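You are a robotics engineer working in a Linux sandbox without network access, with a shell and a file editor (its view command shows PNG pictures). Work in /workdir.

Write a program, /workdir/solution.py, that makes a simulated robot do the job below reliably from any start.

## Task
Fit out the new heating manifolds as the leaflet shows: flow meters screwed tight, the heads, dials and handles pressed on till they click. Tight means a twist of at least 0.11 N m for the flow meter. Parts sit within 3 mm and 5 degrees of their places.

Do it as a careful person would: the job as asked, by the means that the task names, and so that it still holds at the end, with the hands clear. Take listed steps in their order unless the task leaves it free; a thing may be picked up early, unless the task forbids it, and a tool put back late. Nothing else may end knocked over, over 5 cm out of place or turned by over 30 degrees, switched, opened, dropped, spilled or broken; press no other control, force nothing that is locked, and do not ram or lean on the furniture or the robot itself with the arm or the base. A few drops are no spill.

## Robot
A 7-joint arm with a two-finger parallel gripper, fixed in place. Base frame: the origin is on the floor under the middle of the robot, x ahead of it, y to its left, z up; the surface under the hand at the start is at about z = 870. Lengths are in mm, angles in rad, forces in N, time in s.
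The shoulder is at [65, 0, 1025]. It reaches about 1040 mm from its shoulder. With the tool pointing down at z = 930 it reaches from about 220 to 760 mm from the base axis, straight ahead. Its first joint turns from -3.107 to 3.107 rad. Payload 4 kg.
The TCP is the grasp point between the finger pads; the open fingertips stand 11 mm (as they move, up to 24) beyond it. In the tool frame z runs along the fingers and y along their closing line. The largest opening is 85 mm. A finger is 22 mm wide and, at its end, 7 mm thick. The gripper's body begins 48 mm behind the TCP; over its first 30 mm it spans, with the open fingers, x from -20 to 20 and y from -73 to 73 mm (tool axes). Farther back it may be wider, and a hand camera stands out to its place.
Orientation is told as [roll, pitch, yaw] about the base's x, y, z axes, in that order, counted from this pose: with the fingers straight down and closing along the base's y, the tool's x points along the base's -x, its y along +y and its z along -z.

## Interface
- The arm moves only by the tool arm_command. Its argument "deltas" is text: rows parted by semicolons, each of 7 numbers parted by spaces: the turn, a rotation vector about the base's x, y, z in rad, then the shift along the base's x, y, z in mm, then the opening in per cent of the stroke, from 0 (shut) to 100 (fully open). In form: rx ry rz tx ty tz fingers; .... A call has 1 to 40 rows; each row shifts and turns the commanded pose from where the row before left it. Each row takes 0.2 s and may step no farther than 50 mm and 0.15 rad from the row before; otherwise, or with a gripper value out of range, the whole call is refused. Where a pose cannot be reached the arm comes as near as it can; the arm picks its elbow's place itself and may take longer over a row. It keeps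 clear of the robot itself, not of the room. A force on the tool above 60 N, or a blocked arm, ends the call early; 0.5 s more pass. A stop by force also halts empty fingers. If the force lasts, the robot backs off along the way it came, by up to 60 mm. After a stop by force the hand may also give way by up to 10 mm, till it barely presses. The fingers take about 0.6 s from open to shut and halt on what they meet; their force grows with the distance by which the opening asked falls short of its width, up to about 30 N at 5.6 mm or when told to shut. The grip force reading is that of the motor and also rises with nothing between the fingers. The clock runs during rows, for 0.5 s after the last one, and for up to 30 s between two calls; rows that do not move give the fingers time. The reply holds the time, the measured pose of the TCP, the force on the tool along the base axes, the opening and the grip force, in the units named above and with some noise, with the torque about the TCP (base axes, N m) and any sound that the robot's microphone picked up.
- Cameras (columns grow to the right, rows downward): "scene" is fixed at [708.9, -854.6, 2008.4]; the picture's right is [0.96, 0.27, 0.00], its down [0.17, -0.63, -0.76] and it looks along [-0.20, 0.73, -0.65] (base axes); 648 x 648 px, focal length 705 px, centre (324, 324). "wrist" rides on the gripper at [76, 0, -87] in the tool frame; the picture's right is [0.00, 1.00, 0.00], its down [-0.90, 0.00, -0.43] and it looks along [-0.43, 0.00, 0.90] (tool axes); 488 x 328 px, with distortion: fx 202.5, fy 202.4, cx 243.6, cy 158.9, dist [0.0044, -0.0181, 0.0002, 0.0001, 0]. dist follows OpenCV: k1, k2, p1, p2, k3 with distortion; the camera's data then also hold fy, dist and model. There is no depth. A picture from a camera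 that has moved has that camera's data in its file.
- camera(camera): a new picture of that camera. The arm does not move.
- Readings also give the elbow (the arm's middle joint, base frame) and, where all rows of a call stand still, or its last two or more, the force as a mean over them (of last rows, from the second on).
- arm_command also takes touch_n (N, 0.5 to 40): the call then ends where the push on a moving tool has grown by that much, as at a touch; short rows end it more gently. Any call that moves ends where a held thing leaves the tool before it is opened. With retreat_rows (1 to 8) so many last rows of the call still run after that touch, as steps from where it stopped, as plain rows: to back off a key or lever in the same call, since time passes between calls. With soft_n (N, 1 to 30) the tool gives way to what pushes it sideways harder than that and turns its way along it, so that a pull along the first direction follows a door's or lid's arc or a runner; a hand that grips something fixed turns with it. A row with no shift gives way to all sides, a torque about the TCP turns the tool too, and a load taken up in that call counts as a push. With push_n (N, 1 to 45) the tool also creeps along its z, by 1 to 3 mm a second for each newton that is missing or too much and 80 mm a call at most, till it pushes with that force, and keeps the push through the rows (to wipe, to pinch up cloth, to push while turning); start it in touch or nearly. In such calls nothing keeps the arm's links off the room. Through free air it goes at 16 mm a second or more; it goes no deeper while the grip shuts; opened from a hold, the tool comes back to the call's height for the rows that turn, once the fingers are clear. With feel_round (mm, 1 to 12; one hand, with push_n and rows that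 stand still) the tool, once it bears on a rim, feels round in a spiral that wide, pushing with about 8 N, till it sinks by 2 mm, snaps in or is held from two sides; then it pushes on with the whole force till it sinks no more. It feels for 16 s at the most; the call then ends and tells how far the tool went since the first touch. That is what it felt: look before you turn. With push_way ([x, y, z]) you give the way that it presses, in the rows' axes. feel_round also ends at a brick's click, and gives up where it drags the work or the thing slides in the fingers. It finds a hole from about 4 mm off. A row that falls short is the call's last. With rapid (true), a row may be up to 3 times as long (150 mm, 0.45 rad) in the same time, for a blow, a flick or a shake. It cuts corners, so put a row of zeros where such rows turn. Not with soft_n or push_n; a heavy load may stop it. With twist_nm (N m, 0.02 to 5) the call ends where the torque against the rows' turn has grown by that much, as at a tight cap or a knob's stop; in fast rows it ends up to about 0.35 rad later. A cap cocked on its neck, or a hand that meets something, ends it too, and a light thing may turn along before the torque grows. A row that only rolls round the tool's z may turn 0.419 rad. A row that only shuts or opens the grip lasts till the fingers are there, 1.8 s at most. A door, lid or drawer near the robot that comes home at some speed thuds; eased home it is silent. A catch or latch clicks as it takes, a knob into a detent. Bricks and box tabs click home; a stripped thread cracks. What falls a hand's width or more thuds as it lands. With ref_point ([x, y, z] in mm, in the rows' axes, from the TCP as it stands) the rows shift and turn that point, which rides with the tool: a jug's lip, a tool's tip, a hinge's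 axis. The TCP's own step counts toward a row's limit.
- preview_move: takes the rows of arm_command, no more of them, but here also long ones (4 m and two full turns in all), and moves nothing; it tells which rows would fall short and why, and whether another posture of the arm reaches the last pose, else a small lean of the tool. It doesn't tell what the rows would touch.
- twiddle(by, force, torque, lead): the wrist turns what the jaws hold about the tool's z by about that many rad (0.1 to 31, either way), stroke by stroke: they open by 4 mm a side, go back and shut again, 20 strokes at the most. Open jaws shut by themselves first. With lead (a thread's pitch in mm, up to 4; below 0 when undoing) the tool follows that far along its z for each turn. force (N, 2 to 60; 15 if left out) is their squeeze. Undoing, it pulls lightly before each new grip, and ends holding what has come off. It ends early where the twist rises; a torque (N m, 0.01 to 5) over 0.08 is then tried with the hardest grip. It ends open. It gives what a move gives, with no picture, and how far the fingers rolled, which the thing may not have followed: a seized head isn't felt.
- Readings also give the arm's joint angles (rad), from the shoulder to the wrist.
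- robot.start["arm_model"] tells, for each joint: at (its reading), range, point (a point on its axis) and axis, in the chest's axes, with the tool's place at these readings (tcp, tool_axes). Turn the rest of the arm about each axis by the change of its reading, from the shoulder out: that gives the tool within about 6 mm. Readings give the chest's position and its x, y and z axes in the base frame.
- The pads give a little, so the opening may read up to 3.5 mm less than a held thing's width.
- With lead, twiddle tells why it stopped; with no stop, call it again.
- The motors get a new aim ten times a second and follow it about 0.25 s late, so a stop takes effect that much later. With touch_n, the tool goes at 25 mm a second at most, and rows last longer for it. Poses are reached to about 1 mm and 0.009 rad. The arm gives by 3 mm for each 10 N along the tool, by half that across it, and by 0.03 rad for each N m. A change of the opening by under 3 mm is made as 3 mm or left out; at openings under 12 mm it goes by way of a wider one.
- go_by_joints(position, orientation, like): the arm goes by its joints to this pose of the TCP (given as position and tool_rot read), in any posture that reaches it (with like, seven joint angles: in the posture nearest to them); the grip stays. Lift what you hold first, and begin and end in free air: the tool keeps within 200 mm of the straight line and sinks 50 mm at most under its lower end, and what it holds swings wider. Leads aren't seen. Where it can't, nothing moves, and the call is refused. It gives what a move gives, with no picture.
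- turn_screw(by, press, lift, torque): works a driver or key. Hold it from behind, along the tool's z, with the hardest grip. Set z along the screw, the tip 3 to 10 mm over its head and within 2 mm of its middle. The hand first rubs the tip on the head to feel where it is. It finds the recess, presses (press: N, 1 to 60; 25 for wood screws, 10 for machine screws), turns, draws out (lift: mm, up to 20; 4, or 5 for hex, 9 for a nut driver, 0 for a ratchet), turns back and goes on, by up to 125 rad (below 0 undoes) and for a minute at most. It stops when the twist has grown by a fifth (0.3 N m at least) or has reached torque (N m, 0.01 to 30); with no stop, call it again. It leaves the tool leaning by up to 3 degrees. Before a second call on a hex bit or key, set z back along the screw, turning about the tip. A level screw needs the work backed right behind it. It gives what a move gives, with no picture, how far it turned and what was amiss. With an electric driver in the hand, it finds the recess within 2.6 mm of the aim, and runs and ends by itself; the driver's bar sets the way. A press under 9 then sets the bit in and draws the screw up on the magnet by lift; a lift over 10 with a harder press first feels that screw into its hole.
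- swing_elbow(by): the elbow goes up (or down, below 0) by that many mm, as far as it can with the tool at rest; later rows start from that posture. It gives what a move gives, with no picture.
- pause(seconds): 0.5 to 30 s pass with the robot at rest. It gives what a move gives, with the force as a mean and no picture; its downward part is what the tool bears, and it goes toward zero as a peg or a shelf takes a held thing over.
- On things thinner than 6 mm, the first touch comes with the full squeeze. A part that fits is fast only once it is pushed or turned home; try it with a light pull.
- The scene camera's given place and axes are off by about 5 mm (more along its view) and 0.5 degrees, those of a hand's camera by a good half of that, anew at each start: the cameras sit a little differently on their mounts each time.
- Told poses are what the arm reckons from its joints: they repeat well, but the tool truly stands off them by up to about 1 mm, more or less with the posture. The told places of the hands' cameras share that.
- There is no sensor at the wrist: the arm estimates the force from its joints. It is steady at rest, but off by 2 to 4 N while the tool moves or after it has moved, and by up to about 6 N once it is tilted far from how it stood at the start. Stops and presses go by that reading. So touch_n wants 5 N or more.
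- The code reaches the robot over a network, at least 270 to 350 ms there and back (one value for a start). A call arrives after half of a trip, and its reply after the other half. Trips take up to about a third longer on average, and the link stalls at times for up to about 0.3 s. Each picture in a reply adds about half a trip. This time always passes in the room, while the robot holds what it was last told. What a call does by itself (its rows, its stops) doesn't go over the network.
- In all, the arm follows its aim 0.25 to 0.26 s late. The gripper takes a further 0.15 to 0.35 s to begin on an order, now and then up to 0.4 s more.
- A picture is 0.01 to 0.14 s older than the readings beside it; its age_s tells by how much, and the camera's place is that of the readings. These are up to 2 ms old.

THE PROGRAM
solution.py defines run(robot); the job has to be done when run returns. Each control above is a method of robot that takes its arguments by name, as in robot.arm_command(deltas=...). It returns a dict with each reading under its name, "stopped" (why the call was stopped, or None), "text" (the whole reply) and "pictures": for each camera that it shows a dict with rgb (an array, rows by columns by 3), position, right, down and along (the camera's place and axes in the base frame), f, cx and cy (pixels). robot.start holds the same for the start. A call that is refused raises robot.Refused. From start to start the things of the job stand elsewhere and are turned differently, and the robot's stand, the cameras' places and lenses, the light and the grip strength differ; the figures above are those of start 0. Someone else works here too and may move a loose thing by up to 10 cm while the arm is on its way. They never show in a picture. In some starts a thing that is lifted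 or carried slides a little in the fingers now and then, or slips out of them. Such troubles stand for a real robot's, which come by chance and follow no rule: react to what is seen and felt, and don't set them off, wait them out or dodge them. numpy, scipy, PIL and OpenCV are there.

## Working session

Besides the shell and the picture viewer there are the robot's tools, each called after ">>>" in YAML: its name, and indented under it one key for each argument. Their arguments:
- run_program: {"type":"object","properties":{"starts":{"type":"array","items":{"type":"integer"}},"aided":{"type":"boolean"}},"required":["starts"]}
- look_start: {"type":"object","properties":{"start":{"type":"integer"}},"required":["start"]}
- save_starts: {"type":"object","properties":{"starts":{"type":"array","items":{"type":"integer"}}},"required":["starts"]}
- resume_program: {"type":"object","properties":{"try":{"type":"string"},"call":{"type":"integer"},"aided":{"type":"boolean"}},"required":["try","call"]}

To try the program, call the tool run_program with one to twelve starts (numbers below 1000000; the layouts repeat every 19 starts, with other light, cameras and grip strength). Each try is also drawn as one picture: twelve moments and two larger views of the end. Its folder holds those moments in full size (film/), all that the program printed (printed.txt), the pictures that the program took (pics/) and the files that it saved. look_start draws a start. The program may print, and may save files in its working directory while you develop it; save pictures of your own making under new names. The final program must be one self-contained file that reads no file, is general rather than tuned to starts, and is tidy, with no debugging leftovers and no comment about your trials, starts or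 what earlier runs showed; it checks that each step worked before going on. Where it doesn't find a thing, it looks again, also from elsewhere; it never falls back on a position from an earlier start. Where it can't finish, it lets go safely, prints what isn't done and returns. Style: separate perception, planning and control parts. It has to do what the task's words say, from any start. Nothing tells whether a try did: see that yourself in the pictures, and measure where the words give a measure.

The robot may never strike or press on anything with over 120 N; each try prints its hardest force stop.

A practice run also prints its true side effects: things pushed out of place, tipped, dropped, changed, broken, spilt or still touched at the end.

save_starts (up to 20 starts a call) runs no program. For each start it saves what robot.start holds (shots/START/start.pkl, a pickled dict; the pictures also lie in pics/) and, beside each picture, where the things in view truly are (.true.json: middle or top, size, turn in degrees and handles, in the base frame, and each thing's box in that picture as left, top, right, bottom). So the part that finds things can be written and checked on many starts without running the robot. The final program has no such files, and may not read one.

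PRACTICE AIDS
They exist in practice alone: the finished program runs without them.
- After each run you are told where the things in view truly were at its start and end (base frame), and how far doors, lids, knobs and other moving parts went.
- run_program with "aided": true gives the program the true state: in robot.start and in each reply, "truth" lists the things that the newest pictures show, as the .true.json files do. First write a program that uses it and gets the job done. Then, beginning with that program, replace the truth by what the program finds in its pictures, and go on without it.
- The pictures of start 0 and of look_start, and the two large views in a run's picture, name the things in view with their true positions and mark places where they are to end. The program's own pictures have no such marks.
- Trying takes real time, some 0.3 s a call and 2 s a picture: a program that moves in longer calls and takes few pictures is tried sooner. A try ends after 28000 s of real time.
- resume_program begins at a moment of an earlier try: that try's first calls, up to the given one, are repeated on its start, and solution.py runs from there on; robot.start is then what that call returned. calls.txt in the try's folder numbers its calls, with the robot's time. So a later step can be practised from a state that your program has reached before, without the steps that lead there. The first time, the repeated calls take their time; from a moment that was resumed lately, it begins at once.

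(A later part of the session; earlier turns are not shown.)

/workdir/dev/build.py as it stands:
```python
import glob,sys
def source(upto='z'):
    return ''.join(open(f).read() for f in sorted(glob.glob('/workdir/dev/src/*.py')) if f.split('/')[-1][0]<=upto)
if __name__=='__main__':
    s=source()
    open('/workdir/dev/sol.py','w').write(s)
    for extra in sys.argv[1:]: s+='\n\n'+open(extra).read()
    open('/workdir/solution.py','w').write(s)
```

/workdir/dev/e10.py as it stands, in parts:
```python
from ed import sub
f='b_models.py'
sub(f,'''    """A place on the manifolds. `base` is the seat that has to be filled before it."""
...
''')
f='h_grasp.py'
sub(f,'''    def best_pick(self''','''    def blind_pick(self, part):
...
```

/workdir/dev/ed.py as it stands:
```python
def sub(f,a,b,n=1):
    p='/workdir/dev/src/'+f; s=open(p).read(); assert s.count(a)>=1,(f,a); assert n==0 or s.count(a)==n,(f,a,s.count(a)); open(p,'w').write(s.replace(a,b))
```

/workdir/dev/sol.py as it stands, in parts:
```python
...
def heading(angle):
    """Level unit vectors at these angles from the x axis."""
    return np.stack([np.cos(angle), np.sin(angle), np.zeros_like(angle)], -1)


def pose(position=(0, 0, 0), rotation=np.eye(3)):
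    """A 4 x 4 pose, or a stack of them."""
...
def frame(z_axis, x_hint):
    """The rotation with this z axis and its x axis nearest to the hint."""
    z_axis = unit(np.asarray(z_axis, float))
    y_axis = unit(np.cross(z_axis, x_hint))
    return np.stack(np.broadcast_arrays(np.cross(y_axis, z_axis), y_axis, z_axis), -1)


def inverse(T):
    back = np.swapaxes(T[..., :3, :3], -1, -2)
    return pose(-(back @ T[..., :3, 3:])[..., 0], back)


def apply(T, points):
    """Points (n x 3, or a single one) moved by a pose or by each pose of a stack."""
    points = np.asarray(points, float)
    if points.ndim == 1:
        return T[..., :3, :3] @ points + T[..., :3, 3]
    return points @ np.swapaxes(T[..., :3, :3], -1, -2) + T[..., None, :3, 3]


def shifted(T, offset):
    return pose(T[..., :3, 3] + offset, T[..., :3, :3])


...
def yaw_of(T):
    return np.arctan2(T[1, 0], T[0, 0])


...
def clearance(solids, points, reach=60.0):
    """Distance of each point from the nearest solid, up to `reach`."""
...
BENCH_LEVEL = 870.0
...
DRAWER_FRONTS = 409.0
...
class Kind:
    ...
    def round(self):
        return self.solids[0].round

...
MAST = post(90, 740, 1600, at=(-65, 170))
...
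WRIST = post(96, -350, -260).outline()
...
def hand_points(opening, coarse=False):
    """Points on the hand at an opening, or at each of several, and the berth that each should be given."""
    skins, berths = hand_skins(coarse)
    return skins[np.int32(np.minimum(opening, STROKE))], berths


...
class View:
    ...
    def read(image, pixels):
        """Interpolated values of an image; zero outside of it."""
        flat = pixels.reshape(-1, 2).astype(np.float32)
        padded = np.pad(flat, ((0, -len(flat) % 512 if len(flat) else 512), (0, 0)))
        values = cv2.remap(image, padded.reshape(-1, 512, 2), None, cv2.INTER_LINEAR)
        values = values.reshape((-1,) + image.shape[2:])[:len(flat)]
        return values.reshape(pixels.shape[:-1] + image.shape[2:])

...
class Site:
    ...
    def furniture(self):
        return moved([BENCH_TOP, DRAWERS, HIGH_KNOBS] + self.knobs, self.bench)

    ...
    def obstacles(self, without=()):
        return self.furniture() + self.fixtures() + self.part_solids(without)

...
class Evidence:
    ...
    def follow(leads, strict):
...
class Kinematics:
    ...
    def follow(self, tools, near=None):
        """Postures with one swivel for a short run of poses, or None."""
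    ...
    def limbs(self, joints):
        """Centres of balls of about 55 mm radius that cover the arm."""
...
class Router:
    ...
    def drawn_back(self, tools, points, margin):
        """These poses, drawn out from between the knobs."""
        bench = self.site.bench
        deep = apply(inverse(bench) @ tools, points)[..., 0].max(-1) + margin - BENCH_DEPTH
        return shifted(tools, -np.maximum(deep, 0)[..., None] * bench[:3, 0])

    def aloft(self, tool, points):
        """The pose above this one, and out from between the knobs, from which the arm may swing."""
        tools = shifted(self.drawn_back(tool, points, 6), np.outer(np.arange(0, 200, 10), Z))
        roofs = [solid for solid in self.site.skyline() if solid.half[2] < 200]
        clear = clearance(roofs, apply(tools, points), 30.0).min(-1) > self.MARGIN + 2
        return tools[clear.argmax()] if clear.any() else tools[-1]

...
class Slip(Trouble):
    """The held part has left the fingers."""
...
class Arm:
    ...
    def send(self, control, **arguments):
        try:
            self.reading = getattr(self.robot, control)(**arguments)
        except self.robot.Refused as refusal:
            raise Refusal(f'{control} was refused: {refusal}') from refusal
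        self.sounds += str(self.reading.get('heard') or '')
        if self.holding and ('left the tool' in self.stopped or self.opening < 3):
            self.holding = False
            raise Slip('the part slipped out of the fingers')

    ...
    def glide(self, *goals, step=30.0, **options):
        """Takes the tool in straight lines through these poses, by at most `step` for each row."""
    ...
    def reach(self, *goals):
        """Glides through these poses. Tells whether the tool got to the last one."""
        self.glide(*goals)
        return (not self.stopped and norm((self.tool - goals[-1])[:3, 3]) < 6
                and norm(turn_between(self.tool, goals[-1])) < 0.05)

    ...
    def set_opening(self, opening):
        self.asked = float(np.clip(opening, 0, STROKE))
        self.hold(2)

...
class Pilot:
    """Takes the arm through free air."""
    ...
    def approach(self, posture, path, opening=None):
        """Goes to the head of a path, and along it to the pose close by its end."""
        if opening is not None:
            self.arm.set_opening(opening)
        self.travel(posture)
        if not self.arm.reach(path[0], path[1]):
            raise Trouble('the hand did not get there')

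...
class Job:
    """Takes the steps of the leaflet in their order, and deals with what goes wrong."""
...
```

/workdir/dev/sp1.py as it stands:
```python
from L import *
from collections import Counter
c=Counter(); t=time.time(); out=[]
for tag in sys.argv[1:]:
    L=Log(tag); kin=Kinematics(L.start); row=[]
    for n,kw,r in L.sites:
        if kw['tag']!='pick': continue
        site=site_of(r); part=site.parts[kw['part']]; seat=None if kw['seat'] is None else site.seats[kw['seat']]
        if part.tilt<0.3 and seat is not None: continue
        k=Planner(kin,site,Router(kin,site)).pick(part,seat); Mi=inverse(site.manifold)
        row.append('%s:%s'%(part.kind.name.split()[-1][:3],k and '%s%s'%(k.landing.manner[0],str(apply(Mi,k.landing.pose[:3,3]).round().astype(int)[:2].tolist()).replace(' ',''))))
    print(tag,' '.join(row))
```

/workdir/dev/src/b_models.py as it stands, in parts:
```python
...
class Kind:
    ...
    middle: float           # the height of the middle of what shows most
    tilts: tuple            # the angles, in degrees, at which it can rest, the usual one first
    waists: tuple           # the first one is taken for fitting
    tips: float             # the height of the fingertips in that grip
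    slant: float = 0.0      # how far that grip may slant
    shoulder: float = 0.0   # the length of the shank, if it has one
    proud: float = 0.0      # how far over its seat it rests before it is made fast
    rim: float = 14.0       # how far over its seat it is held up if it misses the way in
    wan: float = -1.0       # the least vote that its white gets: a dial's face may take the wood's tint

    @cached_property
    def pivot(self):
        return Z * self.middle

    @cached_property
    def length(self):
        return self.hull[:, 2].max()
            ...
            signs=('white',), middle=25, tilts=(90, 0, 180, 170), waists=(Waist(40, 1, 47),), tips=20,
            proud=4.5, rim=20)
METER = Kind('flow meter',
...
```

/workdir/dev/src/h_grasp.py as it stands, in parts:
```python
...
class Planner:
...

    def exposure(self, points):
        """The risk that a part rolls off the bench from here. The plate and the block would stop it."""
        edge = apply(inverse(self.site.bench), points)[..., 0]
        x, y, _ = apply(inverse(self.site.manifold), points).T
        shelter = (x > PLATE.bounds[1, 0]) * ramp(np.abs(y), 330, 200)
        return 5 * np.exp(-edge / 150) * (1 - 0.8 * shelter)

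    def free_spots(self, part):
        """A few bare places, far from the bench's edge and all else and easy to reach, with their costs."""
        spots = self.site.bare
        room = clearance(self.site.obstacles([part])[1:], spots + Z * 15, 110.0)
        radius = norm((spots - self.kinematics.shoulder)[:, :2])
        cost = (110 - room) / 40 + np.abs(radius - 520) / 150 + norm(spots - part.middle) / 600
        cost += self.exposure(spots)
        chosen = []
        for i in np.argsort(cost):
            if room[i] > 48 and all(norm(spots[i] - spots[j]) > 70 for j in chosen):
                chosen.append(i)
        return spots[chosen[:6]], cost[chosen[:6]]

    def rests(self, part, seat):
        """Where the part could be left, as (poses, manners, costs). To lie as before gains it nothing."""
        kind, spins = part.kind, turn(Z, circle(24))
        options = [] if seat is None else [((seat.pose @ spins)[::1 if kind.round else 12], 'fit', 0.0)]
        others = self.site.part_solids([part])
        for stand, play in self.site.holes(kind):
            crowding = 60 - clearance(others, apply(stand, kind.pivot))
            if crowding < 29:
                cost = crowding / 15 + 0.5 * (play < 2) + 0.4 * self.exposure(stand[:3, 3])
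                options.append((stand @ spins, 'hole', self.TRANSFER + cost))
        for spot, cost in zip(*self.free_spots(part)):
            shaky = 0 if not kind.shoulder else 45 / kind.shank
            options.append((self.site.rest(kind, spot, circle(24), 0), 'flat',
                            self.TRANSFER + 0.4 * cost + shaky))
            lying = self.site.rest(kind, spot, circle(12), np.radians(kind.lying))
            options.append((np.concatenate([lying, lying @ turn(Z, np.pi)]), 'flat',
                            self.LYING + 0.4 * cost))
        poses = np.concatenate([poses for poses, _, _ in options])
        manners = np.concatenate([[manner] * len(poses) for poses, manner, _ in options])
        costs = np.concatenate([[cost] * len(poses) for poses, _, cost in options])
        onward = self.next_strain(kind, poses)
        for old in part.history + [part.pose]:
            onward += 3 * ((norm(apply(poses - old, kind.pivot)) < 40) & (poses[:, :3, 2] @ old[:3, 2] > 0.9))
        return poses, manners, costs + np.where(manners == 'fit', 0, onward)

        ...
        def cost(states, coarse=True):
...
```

```bash
cd /workdir/dev; export OMP_NUM_THREADS=1; python - <<'E'
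from ed import sub
sub('h_grasp.py','def exposure(self, points):','def exposure(self, kind, points):')
sub('h_grasp.py','return 5 * np.exp(-edge / 150) * (1 - 0.8 * shelter)','return 5 * np.exp(-edge / kind.roll) * (1 - 0.8 * shelter)')
sub('h_grasp.py','cost += self.exposure(spots)','cost += self.exposure(part.kind, spots)')
sub('h_grasp.py','0.4 * self.exposure(stand[:3, 3])','0.4 * self.exposure(kind, stand[:3, 3])')
sub('h_grasp.py','return spots[chosen[:6]], cost[chosen[:6]]','return spots[chosen[:8]], cost[chosen[:8]]')
sub('b_models.py',"""    wan: float = -1.0 ""","""    roll: float = 75.0      # how far it tends to roll after a fall
    wan: float = -1.0 """)
sub('b_models.py',"proud=4.5, rim=20)","proud=4.5, rim=20, roll=150)")
E
python build.py; python sp1.py 30_222 30_224 30_228 30_229 > sp_b.txt; paste -d'\n' sp_a.txt sp_b.txt
```

```text
30_222 hea:f[159,-200] han:f[67,-406] dia:h[63,167] hea:f[159,-360] hea:f[159,-360] hea:f[159,-360] met:h[17,227] met:h[-75,167] met:h[-29,167] met:h[-29,167] han:f[59,-560] han:f[59,-420]
30_222 hea:f[159,-200] han:f[71,-434] dia:h[63,167] hea:f[159,-200] hea:f[159,-200] hea:f[159,-200] met:h[-29,167] met:h[-75,167] met:h[-29,167] met:h[-29,167] han:f[159,-360] han:f[59,-420]
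30_224 hea:f[139,20] met:h[-29,227] hea:f[159,-140] hea:f[59,-420] hea:f[72,-398] hea:f[59,-420] met:h[63,227] met:f[175,68] met:f[159,4] met:h[63,227] met:h[63,227] dia:f[-42,0] han:f[59,-420] han:f[59,-420]
30_224 hea:f[139,20] met:h[-29,227] hea:f[159,-140] hea:f[159,-160] hea:f[159,-135] hea:f[159,-160] met:h[63,227] met:f[175,68] met:f[159,4] met:h[63,227] met:h[63,227] dia:f[-42,0] han:f[59,-420] han:f[79,-420]
30_228 met:f[173,-57] met:f[125,-235] ins:f[83,-361] ins:f[78,-380] hea:f[38,-400] hea:f[41,-438] hea:f[58,-420] hea:f[58,-420] hea:f[41,-438] hea:f[58,-420] met:h[63,227] met:f[75,-403] met:f[164,163] met:h[63,227] met:f[164,-137] met:h[63,227] met:h[63,227] met:h[63,227] han:f[70,-409] han:f[74,-416] han:f[58,-420] han:f[47,-431] han:f[70,-409] han:f[58,-420]
30_228 met:f[173,-57] met:f[125,-235] ins:f[83,-361] ins:f[-2,-380] hea:f[18,-480] hea:f[116,-442] hea:f[78,-440] hea:f[138,-400] hea:f[132,-424] hea:f[98,-420] met:h[63,227] met:f[95,-403] met:f[164,163] met:h[63,227] met:f[164,-137] met:h[63,227] met:h[63,227] met:h[63,227] han:f[90,-409] han:f[94,-416] han:f[58,-420] han:f[47,-431] han:f[70,-409] han:f[58,-420]
30_229 hea:f[160,-200] dia:h[17,227] met:f[160,64] ins:f[160,-100] ins:h[-75,227] hea:f[160,-120] hea:f[60,-400] hea:f[40,-420] hea:f[40,-420] met:h[63,167] met:h[-75,227] met:h[-29,167] met:h[63,167] met:h[-29,167] han:f[40,-436] han:f[40,-420] han:f[52,-434] han:f[60,-420]
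30_229 hea:f[160,-200] dia:h[17,227] met:f[160,64] ins:f[160,-100] ins:h[-75,227] hea:f[160,-120] hea:f[160,-120] hea:f[160,-120] hea:f[160,-140] met:h[63,167] met:h[-75,227] met:h[-29,167] met:h[63,167] met:h[-29,167] han:f[40,-436] han:f[-20,-460] han:f[80,-436] han:f[-20,-420]
```

```bash
cd /workdir/dev; export OMP_NUM_THREADS=1; python - <<'E'
from ed import sub
sub('h_grasp.py','return 5 * np.exp(-edge / kind.roll)','return 7 * np.exp(-edge / kind.roll)')
E
cat > walltest.py <<'E'
_ferry = Pilot.ferry
_drops = {}
def _dropping_ferry(self, posture, path):
    """Practice only: lets parts roll to the drawers."""
    arm, site = self.arm, self.router.site
    Mi = inverse(site.manifold); end = apply(Mi, path[2][:3, 3])
    rng = _drops.setdefault('rng', np.random.default_rng(int(abs(site.manifold[0, 3]) * 1e4) % 100000))
    key = (int(np.sign(end[0])), int(round(end[1] / 25)), int(self.arm.opening // 10))
    onseat = abs(end[0]) < 62 and -260 < end[1] < 90 and end[2] > 75
    n = _drops[key] = _drops.get(key, 0) + 1
    if onseat and n == 1 and rng.uniform() < 0.75:
        inward = site.bench[:3, 0]
        for _ in range(30):
            tool = pose(apply(site.manifold, (240, rng.uniform(-500, 380), 0)), frame(-Z, heading(yaw_of(site.bench) + np.pi + rng.uniform(-1.6, 1.6))))
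            tool = self.router.drawn_back(tool, np.vstack([self.points, WRIST]), 14)
            tool = shifted(tool, Z * (BENCH_LEVEL + 15 - apply(tool, self.points)[:, 2].min()))
            start = shifted(tool, -inward * 80); steps = np.linspace(start, tool, 6)
            if clearance(site.obstacles()[1:], apply(steps, self.points)).min() < 10: continue
            p = np.array([self.router.aloft(shifted(start, Z * 20), self.points), shifted(start, Z * 20), start])
            j = self.kinematics.follow(np.concatenate([p, steps]))
            if j is None: continue
            _ferry(self, j[0], p); arm.reach(start); width = arm.opening
            arm.holding = False; arm.asked = min(width + 6, 85); arm.glide(tool, step=41)
            raise Slip('PRACTICE DROP')
    _ferry(self, posture, path)
Pilot.ferry = _dropping_ferry
Job.TRIES = 12
E
python build.py walltest.py rec.py
```

```text
(no output)
```

>>> run_program:
  starts: [1,4,5,8,11,12,14,18]
  aided: true

```text
start 1: the program ran to its end; ended at 2110 s after 783 calls; force stops 0; side effects: none; picture: runs/031_start1/film.png
truly, at the start (base frame, mm): valve insert middle [430.0, 189.0, 888.0], turned 83.0 degrees; valve insert middle [653.0, -65.0, 888.0], turned -166.0 degrees; valve insert middle [425.0, -41.0, 888.0], turned 156.0 degrees; valve insert middle [508.0, 364.0, 888.0], turned -81.0 degrees; flow meter middle [689.0, 103.0, 883.0], turned 162.0 degrees; valve head middle [598.0, -433.0, 890.0], turned -116.0 degrees; flow meter middle [643.0, 231.0, 883.0], turned -140.0 degrees; valve head middle [474.0, -605.0, 890.0], turned -48.0 degrees; flow meter middle [620.0, 95.0, 883.0], turned 82.0 degrees; valve head middle [464.0, -364.0, 890.0], turned 149.0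 degrees; flow meter middle [652.0, 185.0, 883.0], turned 159.0 degrees; valve head middle [510.0, -506.0, 890.0], turned -88.0 degrees; dial thermometer middle [574.0, 306.0, 894.0], turned -128.0 degrees; wing handle middle [709.0, -486.0, 878.0], turned 141.0 degrees; dial thermometer middle [533.0, 60.0, 898.0], turned 160.0 degrees; wing handle middle [602.0, -673.0, 878.0], turned 124.0 degrees
truly, at the end (base frame, mm): flow meter middle [492.0, -235.0, 967.0], turned 173.0 degrees; valve head middle [576.0, -210.0, 964.0], turned 109.0 degrees; flow meter middle [492.0, -135.0, 967.0], turned 66.0 degrees; valve head middle [576.0, -160.0, 964.0], turned -32.0 degrees; flow meter middle [492.0, -85.0, 967.0], turned 178.0 degrees; valve head middle [576.0, -110.0, 964.0], turned -10.0 degrees; flow meter middle [492.0, -185.0, 967.0], turned 111.0 degrees; valve head middle [576.0, -260.0, 964.0], turned -134.0 degrees; dial thermometer middle [492.0, -27.0, 946.0], turned 11.0 degrees; wing handle middle [492.0, 38.0, 950.0], turned -90.0 degrees; dial thermometer middle [576.0, -27.0, 946.0], turned -2.0 degrees; wing handle middle [576.0, 38.0, 950.0], turned -90.0 degrees; brackets drawer middle [896.0, -46.0, 1063.0], slid to 0.0 (shut 0.0, open 160.0); dowels drawer middle [896.0, -46.0, 1145.0], slid to 0.0 (shut 0.0, open 160.0); coach screws drawer middle [896.0, -46.0, 981.0], slid to 0.0 (shut 0.0, open 160.0); nickel bars drawer middle [896.0, 131.0, 1063.0], slid to 0.0 (shut 0.0, open 160.0)
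truly, parts that move: brackets drawer slides from 0 (shut) to 160 (open) mm: 0 at the start, 0 to 0 on the way, 0 at the end; dowels drawer slides from 0 (shut) to 160 (open) mm: 0 at the start, 0 to 0 on the way, 0 at the end; coach screws drawer slides from 0 (shut) to 160 (open) mm: 0 at the start, 0 to 0 on the way, 0 at the end; nickel bars drawer slides from 0 (shut) to 160 (open) mm: 0 at the start, 0 to 0 on the way, 0 at the end
All parts are fitted.

start 4: the program ran to its end; ended at 3580 s after 1421 calls; force stops 0; side effects: none; picture: runs/031_start4/film.png
truly, at the start (base frame, mm): valve insert middle [377.0, 401.0, 888.0], turned 130.0 degrees; valve insert middle [489.0, 464.0, 888.0], turned -137.0 degrees; valve insert middle [382.0, 306.0, 888.0], turned -106.0 degrees; valve insert middle [652.0, 83.0, 888.0], turned 95.0 degrees; flow meter middle [599.0, 284.0, 883.0], turned -118.0 degrees; valve head middle [593.0, -71.0, 890.0], turned -135.0 degrees; flow meter middle [492.0, 93.0, 895.0], turned 93.0 degrees; valve head middle [419.0, -497.0, 890.0], turned 84.0 degrees; flow meter middle [581.0, 386.0, 883.0], turned -85.0 degrees; valve head middle [560.0, -397.0, 890.0], turned -136.0 degrees; flow meter middle [609.0, 235.0, 883.0], turned 65.0 degrees; valve head middle [540.0, -497.0, 890.0], turned -112.0 degrees; dial thermometer middle [388.0, 111.0, 886.0], turned -171.0 degrees; wing handle middle [486.0, -582.0, 878.0], turned 144.0 degrees; dial thermometer middle [420.0, 514.0, 886.0], turned -157.0 degrees; wing handle middle [530.0, -298.0, 878.0], turned 44.0 degrees
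truly, at the end (base frame, mm): flow meter middle [442.0, 15.0, 967.0], turned -9.0 degrees; valve head middle [526.0, -10.0, 964.0], turned -54.0 degrees; flow meter middle [442.0, -135.0, 967.0], turned -173.0 degrees; valve head middle [526.0, -160.0, 964.0], turned 7.0 degrees; flow meter middle [442.0, -85.0, 967.0], turned 178.0 degrees; valve head middle [526.0, -60.0, 964.0], turned 17.0 degrees; flow meter middle [442.0, -35.0, 967.0], turned 107.0 degrees; valve head middle [526.0, -110.0, 964.0], turned 44.0 degrees; dial thermometer middle [442.0, 73.0, 946.0], turned -10.0 degrees; wing handle middle [442.0, 138.0, 950.0], turned -90.0 degrees; dial thermometer middle [526.0, 73.0, 946.0], turned 47.0 degrees; wing handle middle [526.0, 138.0, 950.0], turned -90.0 degrees; brackets drawer middle [846.0, 54.0, 1063.0], slid to 0.0 (shut 0.0, open 160.0); dowels drawer middle [846.0, 54.0, 1145.0], slid to 0.0 (shut 0.0, open 160.0); coach screws drawer middle [846.0, 54.0, 981.0], slid to 0.0 (shut 0.0, open 160.0); nickel bars drawer middle [846.0, 231.0, 1063.0], slid to 0.0 (shut 0.0, open 160.0)
truly, parts that move: brackets drawer slides from 0 (shut) to 160 (open) mm: 0 at the start, 0 to 0 on the way, 0 at the end; dowels drawer slides from 0 (shut) to 160 (open) mm: 0 at the start, 0 to 0 on the way, 0 at the end; coach screws drawer slides from 0 (shut) to 160 (open) mm: 0 at the start, 0 to 0 on the way, 0 at the end; nickel bars drawer slides from 0 (shut) to 160 (open) mm: 0 at the start, 0 to 0 on the way, 0 at the end
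All parts are fitted.

start 5: the program ran to its end; ended at 3191 s after 1277 calls; force stops 0; side effects: none; picture: runs/031_start5/film.png
truly, at the start (base frame, mm): valve insert middle [678.0, 156.0, 888.0], turned 159.0 degrees; valve insert middle [529.0, 288.0, 888.0], turned 153.0 degrees; valve insert middle [711.0, 319.0, 888.0], turned -17.0 degrees; valve insert middle [580.0, 305.0, 888.0], turned -31.0 degrees; flow meter middle [377.0, 365.0, 883.0], turned -79.0 degrees; valve head middle [653.0, 50.0, 890.0], turned 169.0 degrees; flow meter middle [375.0, 133.0, 883.0], turned -93.0 degrees; valve head middle [676.0, -172.0, 890.0], turned 87.0 degrees; flow meter middle [489.0, 205.0, 895.0], turned 64.0 degrees; valve head middle [548.0, -230.0, 890.0], turned -76.0 degrees; flow meter middle [617.0, 496.0, 883.0], turned -70.0 degrees; valve head middle [725.0, -290.0, 890.0], turned -1.0 degrees; dial thermometer middle [533.0, 529.0, 890.0], turned 5.0 degrees; wing handle middle [532.0, -363.0, 878.0], turned 48.0 degrees; dial thermometer middle [428.0, 568.0, 886.0], turned 28.0 degrees; wing handle middle [468.0, -275.0, 878.0], turned -33.0 degrees
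truly, at the end (base frame, mm): flow meter middle [442.0, -35.0, 967.0], turned -135.0 degrees; valve head middle [526.0, 90.0, 964.0], turned -171.0 degrees; flow meter middle [442.0, 115.0, 967.0], turned -43.0 degrees; valve head middle [526.0, 40.0, 964.0], turned -166.0 degrees; flow meter middle [442.0, 15.0, 967.0], turned 170.0 degrees; valve head middle [526.0, -60.0, 964.0], turned 64.0 degrees; flow meter middle [442.0, 65.0, 967.0], turned 167.0 degrees; valve head middle [526.0, -10.0, 964.0], turned 21.0 degrees; dial thermometer middle [442.0, 173.0, 946.0], turned -160.0 degrees; wing handle middle [442.0, 238.0, 950.0], turned 90.0 degrees; dial thermometer middle [526.0, 173.0, 946.0], turned -177.0 degrees; wing handle middle [526.0, 238.0, 950.0], turned -90.0 degrees; brackets drawer middle [846.0, 154.0, 1063.0], slid to 0.0 (shut 0.0, open 160.0); dowels drawer middle [846.0, 154.0, 1145.0], slid to 0.0 (shut 0.0, open 160.0); coach screws drawer middle [846.0, 154.0, 981.0], slid to 0.0 (shut 0.0, open 160.0); blocks drawer middle [846.0, 18.0, 1063.0], slid to 0.0 (shut 0.0, open 160.0)
truly, parts that move: brackets drawer slides from 0 (shut) to 160 (open) mm: 0 at the start, 0 to 0 on the way, 0 at the end; dowels drawer slides from 0 (shut) to 160 (open) mm: 0 at the start, 0 to 0 on the way, 0 at the end; coach screws drawer slides from 0 (shut) to 160 (open) mm: 0 at the start, 0 to 0 on the way, 0 at the end; blocks drawer slides from 0 (shut) to 160 (open) mm: 0 at the start, 0 to 0 on the way, 0 at the end
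All parts are fitted.

start 8: the program ran to its end; ended at 3224 s after 1239 calls; force stops 0; side effects: none; picture: runs/031_start8/film.png
truly, at the start (base frame, mm): valve insert middle [637.0, 340.0, 888.0], turned 20.0 degrees; valve insert middle [648.0, 189.0, 888.0], turned 58.0 degrees; valve insert middle [666.0, 259.0, 888.0], turned -12.0 degrees; valve insert middle [633.0, 139.0, 888.0], turned -141.0 degrees; flow meter middle [604.0, 410.0, 883.0], turned 90.0 degrees; valve head middle [632.0, -126.0, 890.0], turned 169.0 degrees; flow meter middle [598.0, 66.0, 883.0], turned 65.0 degrees; valve head middle [502.0, -405.0, 890.0], turned 91.0 degrees; flow meter middle [542.0, 432.0, 883.0], turned -123.0 degrees; valve head middle [620.0, -440.0, 890.0], turned -152.0 degrees; flow meter middle [591.0, 6.0, 884.0], turned -49.0 degrees; valve head middle [509.0, -497.0, 890.0], turned 176.0 degrees; dial thermometer middle [484.0, 124.0, 898.0], turned -32.0 degrees; wing handle middle [566.0, -258.0, 878.0], turned -172.0 degrees; dial thermometer middle [421.0, 467.0, 886.0], turned -32.0 degrees; wing handle middle [432.0, -469.0, 878.0], turned 165.0 degrees
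truly, at the end (base frame, mm): flow meter middle [442.0, -135.0, 967.0], turned 16.0 degrees; valve head middle [526.0, -10.0, 964.0], turned -27.0 degrees; flow meter middle [442.0, 15.0, 967.0], turned 43.0 degrees; valve head middle [526.0, -60.0, 964.0], turned -99.0 degrees; flow meter middle [442.0, -85.0, 967.0], turned 38.0 degrees; valve head middle [526.0, -161.0, 964.0], turned 6.0 degrees; flow meter middle [442.0, -35.0, 967.0], turned 64.0 degrees; valve head middle [526.0, -110.0, 964.0], turned 36.0 degrees; dial thermometer middle [442.0, 73.0, 946.0], turned 134.0 degrees; wing handle middle [442.0, 138.0, 950.0], turned 90.0 degrees; dial thermometer middle [526.0, 73.0, 946.0], turned -59.0 degrees; wing handle middle [526.0, 138.0, 950.0], turned 90.0 degrees; beech dowel middle [831.0, 29.0, 1133.0], turned -94.0 degrees; brackets drawer middle [846.0, 54.0, 1063.0], slid to 0.0 (shut 0.0, open 160.0); dowels drawer middle [846.0, 54.0, 1145.0], slid to 0.0 (shut 0.0, open 160.0); coach screws drawer middle [846.0, 54.0, 981.0], slid to 0.0 (shut 0.0, open 160.0)
truly, parts that move: nickel bars drawer slides from 0 (shut) to 160 (open) mm: 0 at the start, 0 to 0 on the way, 0 at the end; brackets drawer slides from 0 (shut) to 160 (open) mm: 0 at the start, 0 to 0 on the way, 0 at the end; coach screws drawer slides from 0 (shut) to 160 (open) mm: 0 at the start, 0 to 0 on the way, 0 at the end; blue packer drawer slides from 0 (shut) to 160 (open) mm: 0 at the start, 0 to 0 on the way, 0 at the end; keys drawer slides from 0 (shut) to 160 (open) mm: -0 at the start, -0 to -0 on the way, -0 at the end; wedge pins drawer slides from 0 (shut) to 160 (open) mm: 0 at the start, 0 to 0 on the way, 0 at the end; inserts drawer slides from 0 (shut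) to 160 (open) mm: 0 at the start, 0 to 0 on the way, 0 at the end; red packer drawer slides from 0 (shut) to 160 (open) mm: 0 at the start, 0 to 0 on the way, 0 at the end
All parts are fitted.

start 11: the program ran to its end; ended at 3143 s after 1223 calls; force stops 0; side effects: none; picture: runs/031_start11/film.png
truly, at the start (base frame, mm): valve insert middle [564.0, 354.0, 888.0], turned 17.0 degrees; valve insert middle [333.0, 255.0, 888.0], turned 64.0 degrees; valve insert middle [654.0, 193.0, 888.0], turned 21.0 degrees; valve insert middle [375.0, 600.0, 888.0], turned -149.0 degrees; flow meter middle [327.0, 399.0, 883.0], turned -96.0 degrees; valve head middle [472.0, -353.0, 890.0], turned -110.0 degrees; flow meter middle [324.0, 177.0, 886.0], turned -135.0 degrees; valve head middle [573.0, -318.0, 890.0], turned 101.0 degrees; flow meter middle [591.0, 154.0, 883.0], turned 98.0 degrees; valve head middle [424.0, -210.0, 890.0], turned 111.0 degrees; flow meter middle [321.0, 326.0, 883.0], turned -97.0 degrees; valve head middle [573.0, -107.0, 890.0], turned 85.0 degrees; dial thermometer middle [636.0, 373.0, 886.0], turned 143.0 degrees; wing handle middle [398.0, -335.0, 878.0], turned 90.0 degrees; dial thermometer middle [434.0, 167.0, 898.0], turned 56.0 degrees; wing handle middle [430.0, -457.0, 878.0], turned -157.0 degrees
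truly, at the end (base frame, mm): flow meter middle [392.0, 15.0, 967.0], turned 103.0 degrees; valve head middle [476.0, 90.0, 964.0], turned 53.0 degrees; flow meter middle [392.0, 115.0, 967.0], turned 137.0 degrees; valve head middle [476.0, -60.0, 964.0], turned -149.0 degrees; flow meter middle [392.0, -35.0, 967.0], turned 92.0 degrees; valve head middle [476.0, -10.0, 964.0], turned 20.0 degrees; flow meter middle [392.0, 65.0, 967.0], turned 152.0 degrees; valve head middle [476.0, 40.0, 964.0], turned 108.0 degrees; dial thermometer middle [392.0, 173.0, 946.0], turned -63.0 degrees; wing handle middle [392.0, 238.0, 950.0], turned 91.0 degrees; dial thermometer middle [476.0, 173.0, 946.0], turned -20.0 degrees; wing handle middle [476.0, 238.0, 950.0], turned -90.0 degrees; brackets drawer middle [796.0, 154.0, 1063.0], slid to 0.0 (shut 0.0, open 160.0); dowels drawer middle [796.0, 154.0, 1145.0], slid to 0.0 (shut 0.0, open 160.0); coach screws drawer middle [796.0, 154.0, 981.0], slid to 0.0 (shut 0.0, open 160.0); nickel bars drawer middle [796.0, 331.0, 1063.0], slid to 0.0 (shut 0.0, open 160.0)
truly, parts that move: brackets drawer slides from 0 (shut) to 160 (open) mm: 0 at the start, 0 to 0 on the way, 0 at the end; dowels drawer slides from 0 (shut) to 160 (open) mm: 0 at the start, 0 to 0 on the way, 0 at the end; coach screws drawer slides from 0 (shut) to 160 (open) mm: 0 at the start, 0 to 0 on the way, 0 at the end; nickel bars drawer slides from 0 (shut) to 160 (open) mm: 0 at the start, 0 to 0 on the way, 0 at the end
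All parts are fitted.

start 12: the program ran to its end; ended at 3867 s after 1544 calls; force stops 0; side effects: none; picture: runs/031_start12/film.png
truly, at the start (base frame, mm): valve insert middle [516.0, 306.0, 888.0], turned -70.0 degrees; valve insert middle [713.0, 158.0, 888.0], turned -98.0 degrees; valve insert middle [658.0, 351.0, 888.0], turned -139.0 degrees; valve insert middle [640.0, 211.0, 888.0], turned -97.0 degrees; flow meter middle [413.0, 272.0, 895.0], turned -86.0 degrees; valve head middle [508.0, -335.0, 890.0], turned 167.0 degrees; flow meter middle [477.0, 267.0, 895.0], turned -104.0 degrees; valve head middle [648.0, -304.0, 890.0], turned 104.0 degrees; flow meter middle [662.0, 489.0, 883.0], turned -39.0 degrees; valve head middle [429.0, -411.0, 890.0], turned 78.0 degrees; flow meter middle [483.0, 194.0, 895.0], turned 122.0 degrees; valve head middle [659.0, -41.0, 890.0], turned 100.0 degrees; dial thermometer middle [684.0, 434.0, 886.0], turned 93.0 degrees; wing handle middle [663.0, -141.0, 878.0], turned 69.0 degrees; dial thermometer middle [421.0, 568.0, 886.0], turned 77.0 degrees; wing handle middle [583.0, -123.0, 878.0], turned 116.0 degrees
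truly, at the end (base frame, mm): flow meter middle [442.0, 65.0, 967.0], turned -45.0 degrees; valve head middle [526.0, -10.0, 964.0], turned 0.0 degrees; flow meter middle [442.0, 115.0, 967.0], turned 117.0 degrees; valve head middle [526.0, 40.0, 964.0], turned -152.0 degrees; flow meter middle [442.0, 15.0, 967.0], turned -49.0 degrees; valve head middle [527.0, 90.0, 964.0], turned 92.0 degrees; flow meter middle [442.0, -35.0, 967.0], turned -97.0 degrees; valve head middle [526.0, -60.0, 964.0], turned 176.0 degrees; dial thermometer middle [442.0, 173.0, 946.0], turned 48.0 degrees; wing handle middle [442.0, 238.0, 950.0], turned -90.0 degrees; dial thermometer middle [526.0, 173.0, 946.0], turned 53.0 degrees; wing handle middle [526.0, 238.0, 950.0], turned -90.0 degrees; brackets drawer middle [846.0, 154.0, 1063.0], slid to 0.0 (shut 0.0, open 160.0); dowels drawer middle [846.0, 154.0, 1145.0], slid to 0.0 (shut 0.0, open 160.0); coach screws drawer middle [846.0, 154.0, 981.0], slid to 0.0 (shut 0.0, open 160.0); blocks drawer middle [846.0, 18.0, 1063.0], slid to 0.0 (shut 0.0, open 160.0)
truly, parts that move: brackets drawer slides from 0 (shut) to 160 (open) mm: 0 at the start, 0 to 0 on the way, 0 at the end; dowels drawer slides from 0 (shut) to 160 (open) mm: 0 at the start, 0 to 0 on the way, 0 at the end; coach screws drawer slides from 0 (shut) to 160 (open) mm: 0 at the start, 0 to 0 on the way, 0 at the end; blocks drawer slides from 0 (shut) to 160 (open) mm: 0 at the start, 0 to 0 on the way, 0 at the end
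All parts are fitted.

start 14: the program ran to its end; ended at 3261 s after 1301 calls; force stops 0; side effects: none; picture: runs/031_start14/film.png
truly, at the start (base frame, mm): valve insert middle [445.0, 561.0, 888.0], turned -31.0 degrees; valve insert middle [328.0, 171.0, 888.0], turned -149.0 degrees; valve insert middle [667.0, 201.0, 888.0], turned -17.0 degrees; valve insert middle [591.0, 142.0, 888.0], turned 174.0 degrees; flow meter middle [508.0, 297.0, 883.0], turned 165.0 degrees; valve head middle [343.0, -180.0, 890.0], turned 149.0 degrees; flow meter middle [538.0, 108.0, 883.0], turned 10.0 degrees; valve head middle [364.0, -342.0, 890.0], turned 75.0 degrees; flow meter middle [426.0, 28.0, 895.0], turned 87.0 degrees; valve head middle [440.0, -173.0, 890.0], turned -30.0 degrees; flow meter middle [539.0, 409.0, 883.0], turned 63.0 degrees; valve head middle [444.0, -272.0, 890.0], turned -89.0 degrees; dial thermometer middle [336.0, 277.0, 886.0], turned -112.0 degrees; wing handle middle [525.0, -253.0, 878.0], turned -10.0 degrees; dial thermometer middle [367.0, 590.0, 886.0], turned 109.0 degrees; wing handle middle [459.0, -414.0, 878.0], turned -97.0 degrees
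truly, at the end (base frame, mm): flow meter middle [392.0, 115.0, 967.0], turned 4.0 degrees; valve head middle [476.0, 90.0, 964.0], turned -8.0 degrees; flow meter middle [392.0, 15.0, 967.0], turned 56.0 degrees; valve head middle [476.0, 40.0, 964.0], turned 27.0 degrees; flow meter middle [392.0, -35.0, 967.0], turned -115.0 degrees; valve head middle [476.0, -10.0, 964.0], turned -136.0 degrees; flow meter middle [392.0, 65.0, 967.0], turned 81.0 degrees; valve head middle [476.0, -60.0, 964.0], turned 141.0 degrees; dial thermometer middle [392.0, 173.0, 946.0], turned -174.0 degrees; wing handle middle [392.0, 238.0, 950.0], turned 90.0 degrees; dial thermometer middle [476.0, 173.0, 946.0], turned -24.0 degrees; wing handle middle [476.0, 238.0, 950.0], turned -90.0 degrees; brackets drawer middle [796.0, 154.0, 1063.0], slid to 0.0 (shut 0.0, open 160.0); dowels drawer middle [796.0, 154.0, 1145.0], slid to 0.0 (shut 0.0, open 160.0); jointing biscuit middle [756.0, 18.0, 1130.0], turned -88.0 degrees; coach screws drawer middle [796.0, 154.0, 981.0], slid to 0.0 (shut 0.0, open 160.0)
truly, parts that move: brackets drawer slides from 0 (shut) to 160 (open) mm: 0 at the start, 0 to 0 on the way, 0 at the end; dowels drawer slides from 0 (shut) to 160 (open) mm: 0 at the start, 0 to 0 on the way, 0 at the end; coach screws drawer slides from 0 (shut) to 160 (open) mm: 0 at the start, 0 to 0 on the way, 0 at the end
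All parts are fitted.

start 18: the program ran to its end; ended at 3441 s after 1389 calls; force stops 0; side effects: none; picture: runs/031_start18/film.png
truly, at the start (base frame, mm): valve insert middle [284.0, 83.0, 888.0], turned -154.0 degrees; valve insert middle [428.0, 148.0, 888.0], turned -149.0 degrees; valve insert middle [585.0, -12.0, 888.0], turned -170.0 degrees; valve insert middle [284.0, 141.0, 888.0], turned 101.0 degrees; flow meter middle [520.0, -9.0, 883.0], turned 30.0 degrees; valve head middle [258.0, -53.0, 890.0], turned 174.0 degrees; flow meter middle [504.0, 299.0, 883.0], turned 42.0 degrees; valve head middle [343.0, -510.0, 890.0], turned 168.0 degrees; flow meter middle [483.0, -84.0, 883.0], turned -22.0 degrees; valve head middle [555.0, -246.0, 890.0], turned -92.0 degrees; flow meter middle [500.0, 48.0, 883.0], turned 96.0 degrees; valve head middle [386.0, -611.0, 890.0], turned 7.0 degrees; dial thermometer middle [332.0, 460.0, 886.0], turned 72.0 degrees; wing handle middle [610.0, -381.0, 878.0], turned -113.0 degrees; dial thermometer middle [438.0, 416.0, 887.0], turned 80.0 degrees; wing handle middle [422.0, -359.0, 878.0], turned 121.0 degrees
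truly, at the end (base frame, mm): flow meter middle [342.0, -135.0, 967.0], turned 96.0 degrees; valve head middle [426.0, -60.0, 964.0], turned 101.0 degrees; flow meter middle [342.0, -85.0, 967.0], turned 32.0 degrees; valve head middle [426.0, -160.0, 964.0], turned 135.0 degrees; flow meter middle [342.0, -185.0, 967.0], turned 30.0 degrees; valve head middle [426.0, -110.0, 964.0], turned 164.0 degrees; flow meter middle [342.0, -35.0, 967.0], turned 80.0 degrees; valve head middle [426.0, -210.0, 964.0], turned 55.0 degrees; dial thermometer middle [342.0, 23.0, 946.0], turned 119.0 degrees; wing handle middle [342.0, 88.0, 950.0], turned -90.0 degrees; dial thermometer middle [426.0, 23.0, 946.0], turned -60.0 degrees; wing handle middle [426.0, 88.0, 950.0], turned -90.0 degrees; brackets drawer middle [746.0, 4.0, 1063.0], slid to 0.0 (shut 0.0, open 160.0); dowels drawer middle [746.0, 4.0, 1145.0], slid to 0.0 (shut 0.0, open 160.0); nickel bars drawer middle [746.0, 181.0, 1063.0], slid to 0.0 (shut 0.0, open 160.0); brass pulls drawer middle [746.0, 181.0, 1145.0], slid to 0.0 (shut 0.0, open 160.0)
truly, parts that move: washers drawer slides from 0 (shut) to 160 (open) mm: 0 at the start, 0 to 0 on the way, 0 at the end; coach screws drawer slides from 0 (shut) to 160 (open) mm: 0 at the start, 0 to 0 on the way, 0 at the end; nickel bars drawer slides from 0 (shut) to 160 (open) mm: 0 at the start, 0 to 0 on the way, 0 at the end; mending drawer slides from 0 (shut) to 160 (open) mm: 0 at the start, 0 to 0 on the way, 0 at the end; mirror plates drawer slides from 0 (shut) to 160 (open) mm: 0 at the start, 0 to 0 on the way, 0 at the end; inserts drawer slides from 0 (shut) to 160 (open) mm: 0 at the start, 0 to 0 on the way, 0 at the end; blue packer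 drawer slides from 0 (shut) to 160 (open) mm: 0 at the start, 0 to 0 on the way, -0 at the end; keys drawer slides from 0 (shut) to 160 (open) mm: -0 at the start, -0 to -0 on the way, -0 at the end
All parts are fitted.
```

```bash
cd /workdir/dev; grep -c "PRACTICE" ../runs/031*/trace.txt | cut -c17-; for d in ../runs/031*; do echo "== ${d##*start}"; grep -E "plan [a-z ]*\[2[3-9]|TROUBLE|LOST|SEARCH|NONE|SHOVE|SHORT|TRAWL|NOGRASP|NOCATCH|NOADJ|CRASH" $d/trace.txt | grep -v "PRACTICE" | sed 's/TROUBLE in advance//; s/the part slipped out of the fingers//' | cut -c1-130; done
```

```text
t1/trace.txt:0
t11/trace.txt:12
t12/trace.txt:12
t14/trace.txt:12
t18/trace.txt:10
t4/trace.txt:12
t5/trace.txt:9
t8/trace.txt:9
== 1
303 706s   NOCATCH TRUE[-0.1,0.9,0.6] t0 w0.0
305 710s   NOGRASP
305 710s    Trouble the valve head could not be lifted at [159, -122, 88] ['take']
== 11
106 251s    Trouble the valve insert is not where it was at [203, 41, 82] ['take']
== 12
146 349s plan insert[230,-15,19] t0 m0.94 TRUE[-2.0,1.2,0.0] t0 c4.8 w22/38 sl30 lean30 -> fit0 [42, -83] 0.5s
216 529s    Trouble the valve insert is not where it was at [156, 167, 85] ['take']
== 14
139 321s    Trouble the flow meter is hard to get at; others go first at [-9, -117, 136] []
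149 348s   SHOVE None 0.0s
233 548s plan insert[233,28,20] t0 m0.84 TRUE[-0.5,-0.5,0.0] t0 c3.4 w22/38 sl15 lean15 -> fit0 [42, -133] 1.0s
491 1134s   ROUND valve head LOST head[-69,-514,20] t90 m0.89; head[10,-446,20] t90 m0.86; head[-9,-296,54] t131 m0.47; head[105,-
1173 2987s plan blue handle[24,-586,8] t90 m0.94 TRUE[-1.1,-1.0,0.0] t90 c7.2 w54/70 sl45 lean45 -> flat0 [80, -560] 0.9s
== 18
521 1212s    Slip  at [84, -485, 83] ['carry', '_dropping_ferry']
689 1594s    Trouble the flow meter has twisted in the fingers at [-42, -58, 145] ['carry', 'check_hold']
889 2201s    Slip  at [91, -144, 172] ['carry', '_dropping_ferry']
976 2482s plan meter[231,-51,14] t98 m0.71 TRUE[0.9,1.1,0.6] t90 c15.7 w66/82 sl90 lean31 -> flat98 [200, 48] 0.3s
988 2510s    Slip  at [172, 56, 72] ['carry', '_dropping_ferry']
1041 2623s   ROUND flow meter LOST 
1075 2690s SEARCH flow meter meter[118,-324,23] t0 m0.89
== 4
107 264s    Slip  at [2, 21, 120] ['carry', '_dropping_ferry']
261 619s    Trouble the valve insert is not where it was at [-106, 327, 86] ['take']
405 948s   ROUND valve head LOST head[74,-472,19] t90 m0.83; head[55,-570,19] t90 m0.92; head[140,-343,24] t0 m0.61
442 1033s    Slip  at [123, -156, 87] ['carry', '_dropping_ferry']
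456 1064s   ROUND valve head LOST head[74,-472,19] t90 m0.83; head[140,-343,24] t0 m0.61; head[4,47,45] t138 m0.49; head[138,-227,
== 5
216 495s    Slip  at [120, -275, 86] ['carry', '_dropping_ferry']
386 870s plan head[242,-463,19] t90 m0.94 TRUE[1.3,1.8,-0.1] t90 c8.2 w40/56 sl45 lean45 -> flat0 [158, -100] 0.3s
541 1198s    Slip  at [127, -428, 89] ['carry', '_dropping_ferry']
612 1443s    Slip  at [164, -282, 90] ['carry', '_dropping_ferry']
== 8
480 1126s plan head[24,-568,20] t90 m0.93 TRUE[1.7,-0.1,-0.1] t90 c9.0 w40/56 sl75 lean25 -> flat0 [160, 140] 2.1s
```

```bash
cd /workdir/dev; export OMP_NUM_THREADS=1; python - <<'E'
s=open('walltest.py').read()
a=s.index("        inward = site"); b=s.index("    _ferry(self, posture, path)\nPilot")
s=s[:a]+'''        inward = site.bench[:3, 0]; Bi = inverse(site.bench); obst = site.obstacles()[1:]
        for _ in range(400):
            way = heading(yaw_of(site.bench) + rng.uniform(-1.1, 1.1)); lean = rng.uniform(0.6, 1.15)
            z = way * np.sin(lean) - Z * np.cos(lean)
            tool = pose(apply(site.manifold, (240, rng.uniform(-500, 380), 0)), frame(z, Z))
            pts = np.vstack([self.points, apply(pose(), hand_points(min(arm.opening + 12, 85))[0])])
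            q = apply(Bi @ tool, pts)
            tool = shifted(tool, inward * (DRAWER_FRONTS - rng.uniform(3, 8) - q[:, 0].max()) + Z * (rng.uniform(4, 10) - q[:, 2].min()))
            start = shifted(tool, -z * 45); steps = np.linspace(start, tool, 5)
            if clearance(obst, apply(steps, pts)).min() < 2.5 or clearance(site.furniture(), apply(tool, -Z * self.kinematics.hand), 80.0) < 65: continue
            p = np.array([self.router.aloft(start, self.points), start, tool])
            j = self.kinematics.follow(np.concatenate([p[:1], steps]))
            if j is None or clearance(obst + [MAST], self.kinematics.limbs(j), 80.0).min() < 62: continue
            if clearance(obst, apply(np.linspace(p[0], p[1], 5), pts)).min() < 2: continue
            self.approach(j[0], p); arm.glide(tool, step=10); width = arm.opening
            arm.holding = False; arm.set_opening(min(width + 10, 85)); arm.glide(start, step=10)
            raise Slip('PRACTICE DROP')
'''+s[b:]
s=s.replace("rng.uniform() < 0.75","rng.uniform() < 0.8")
open('walltest.py','w').write(s)
E
python build.py walltest.py rec.py
```

```text
(no output)
```

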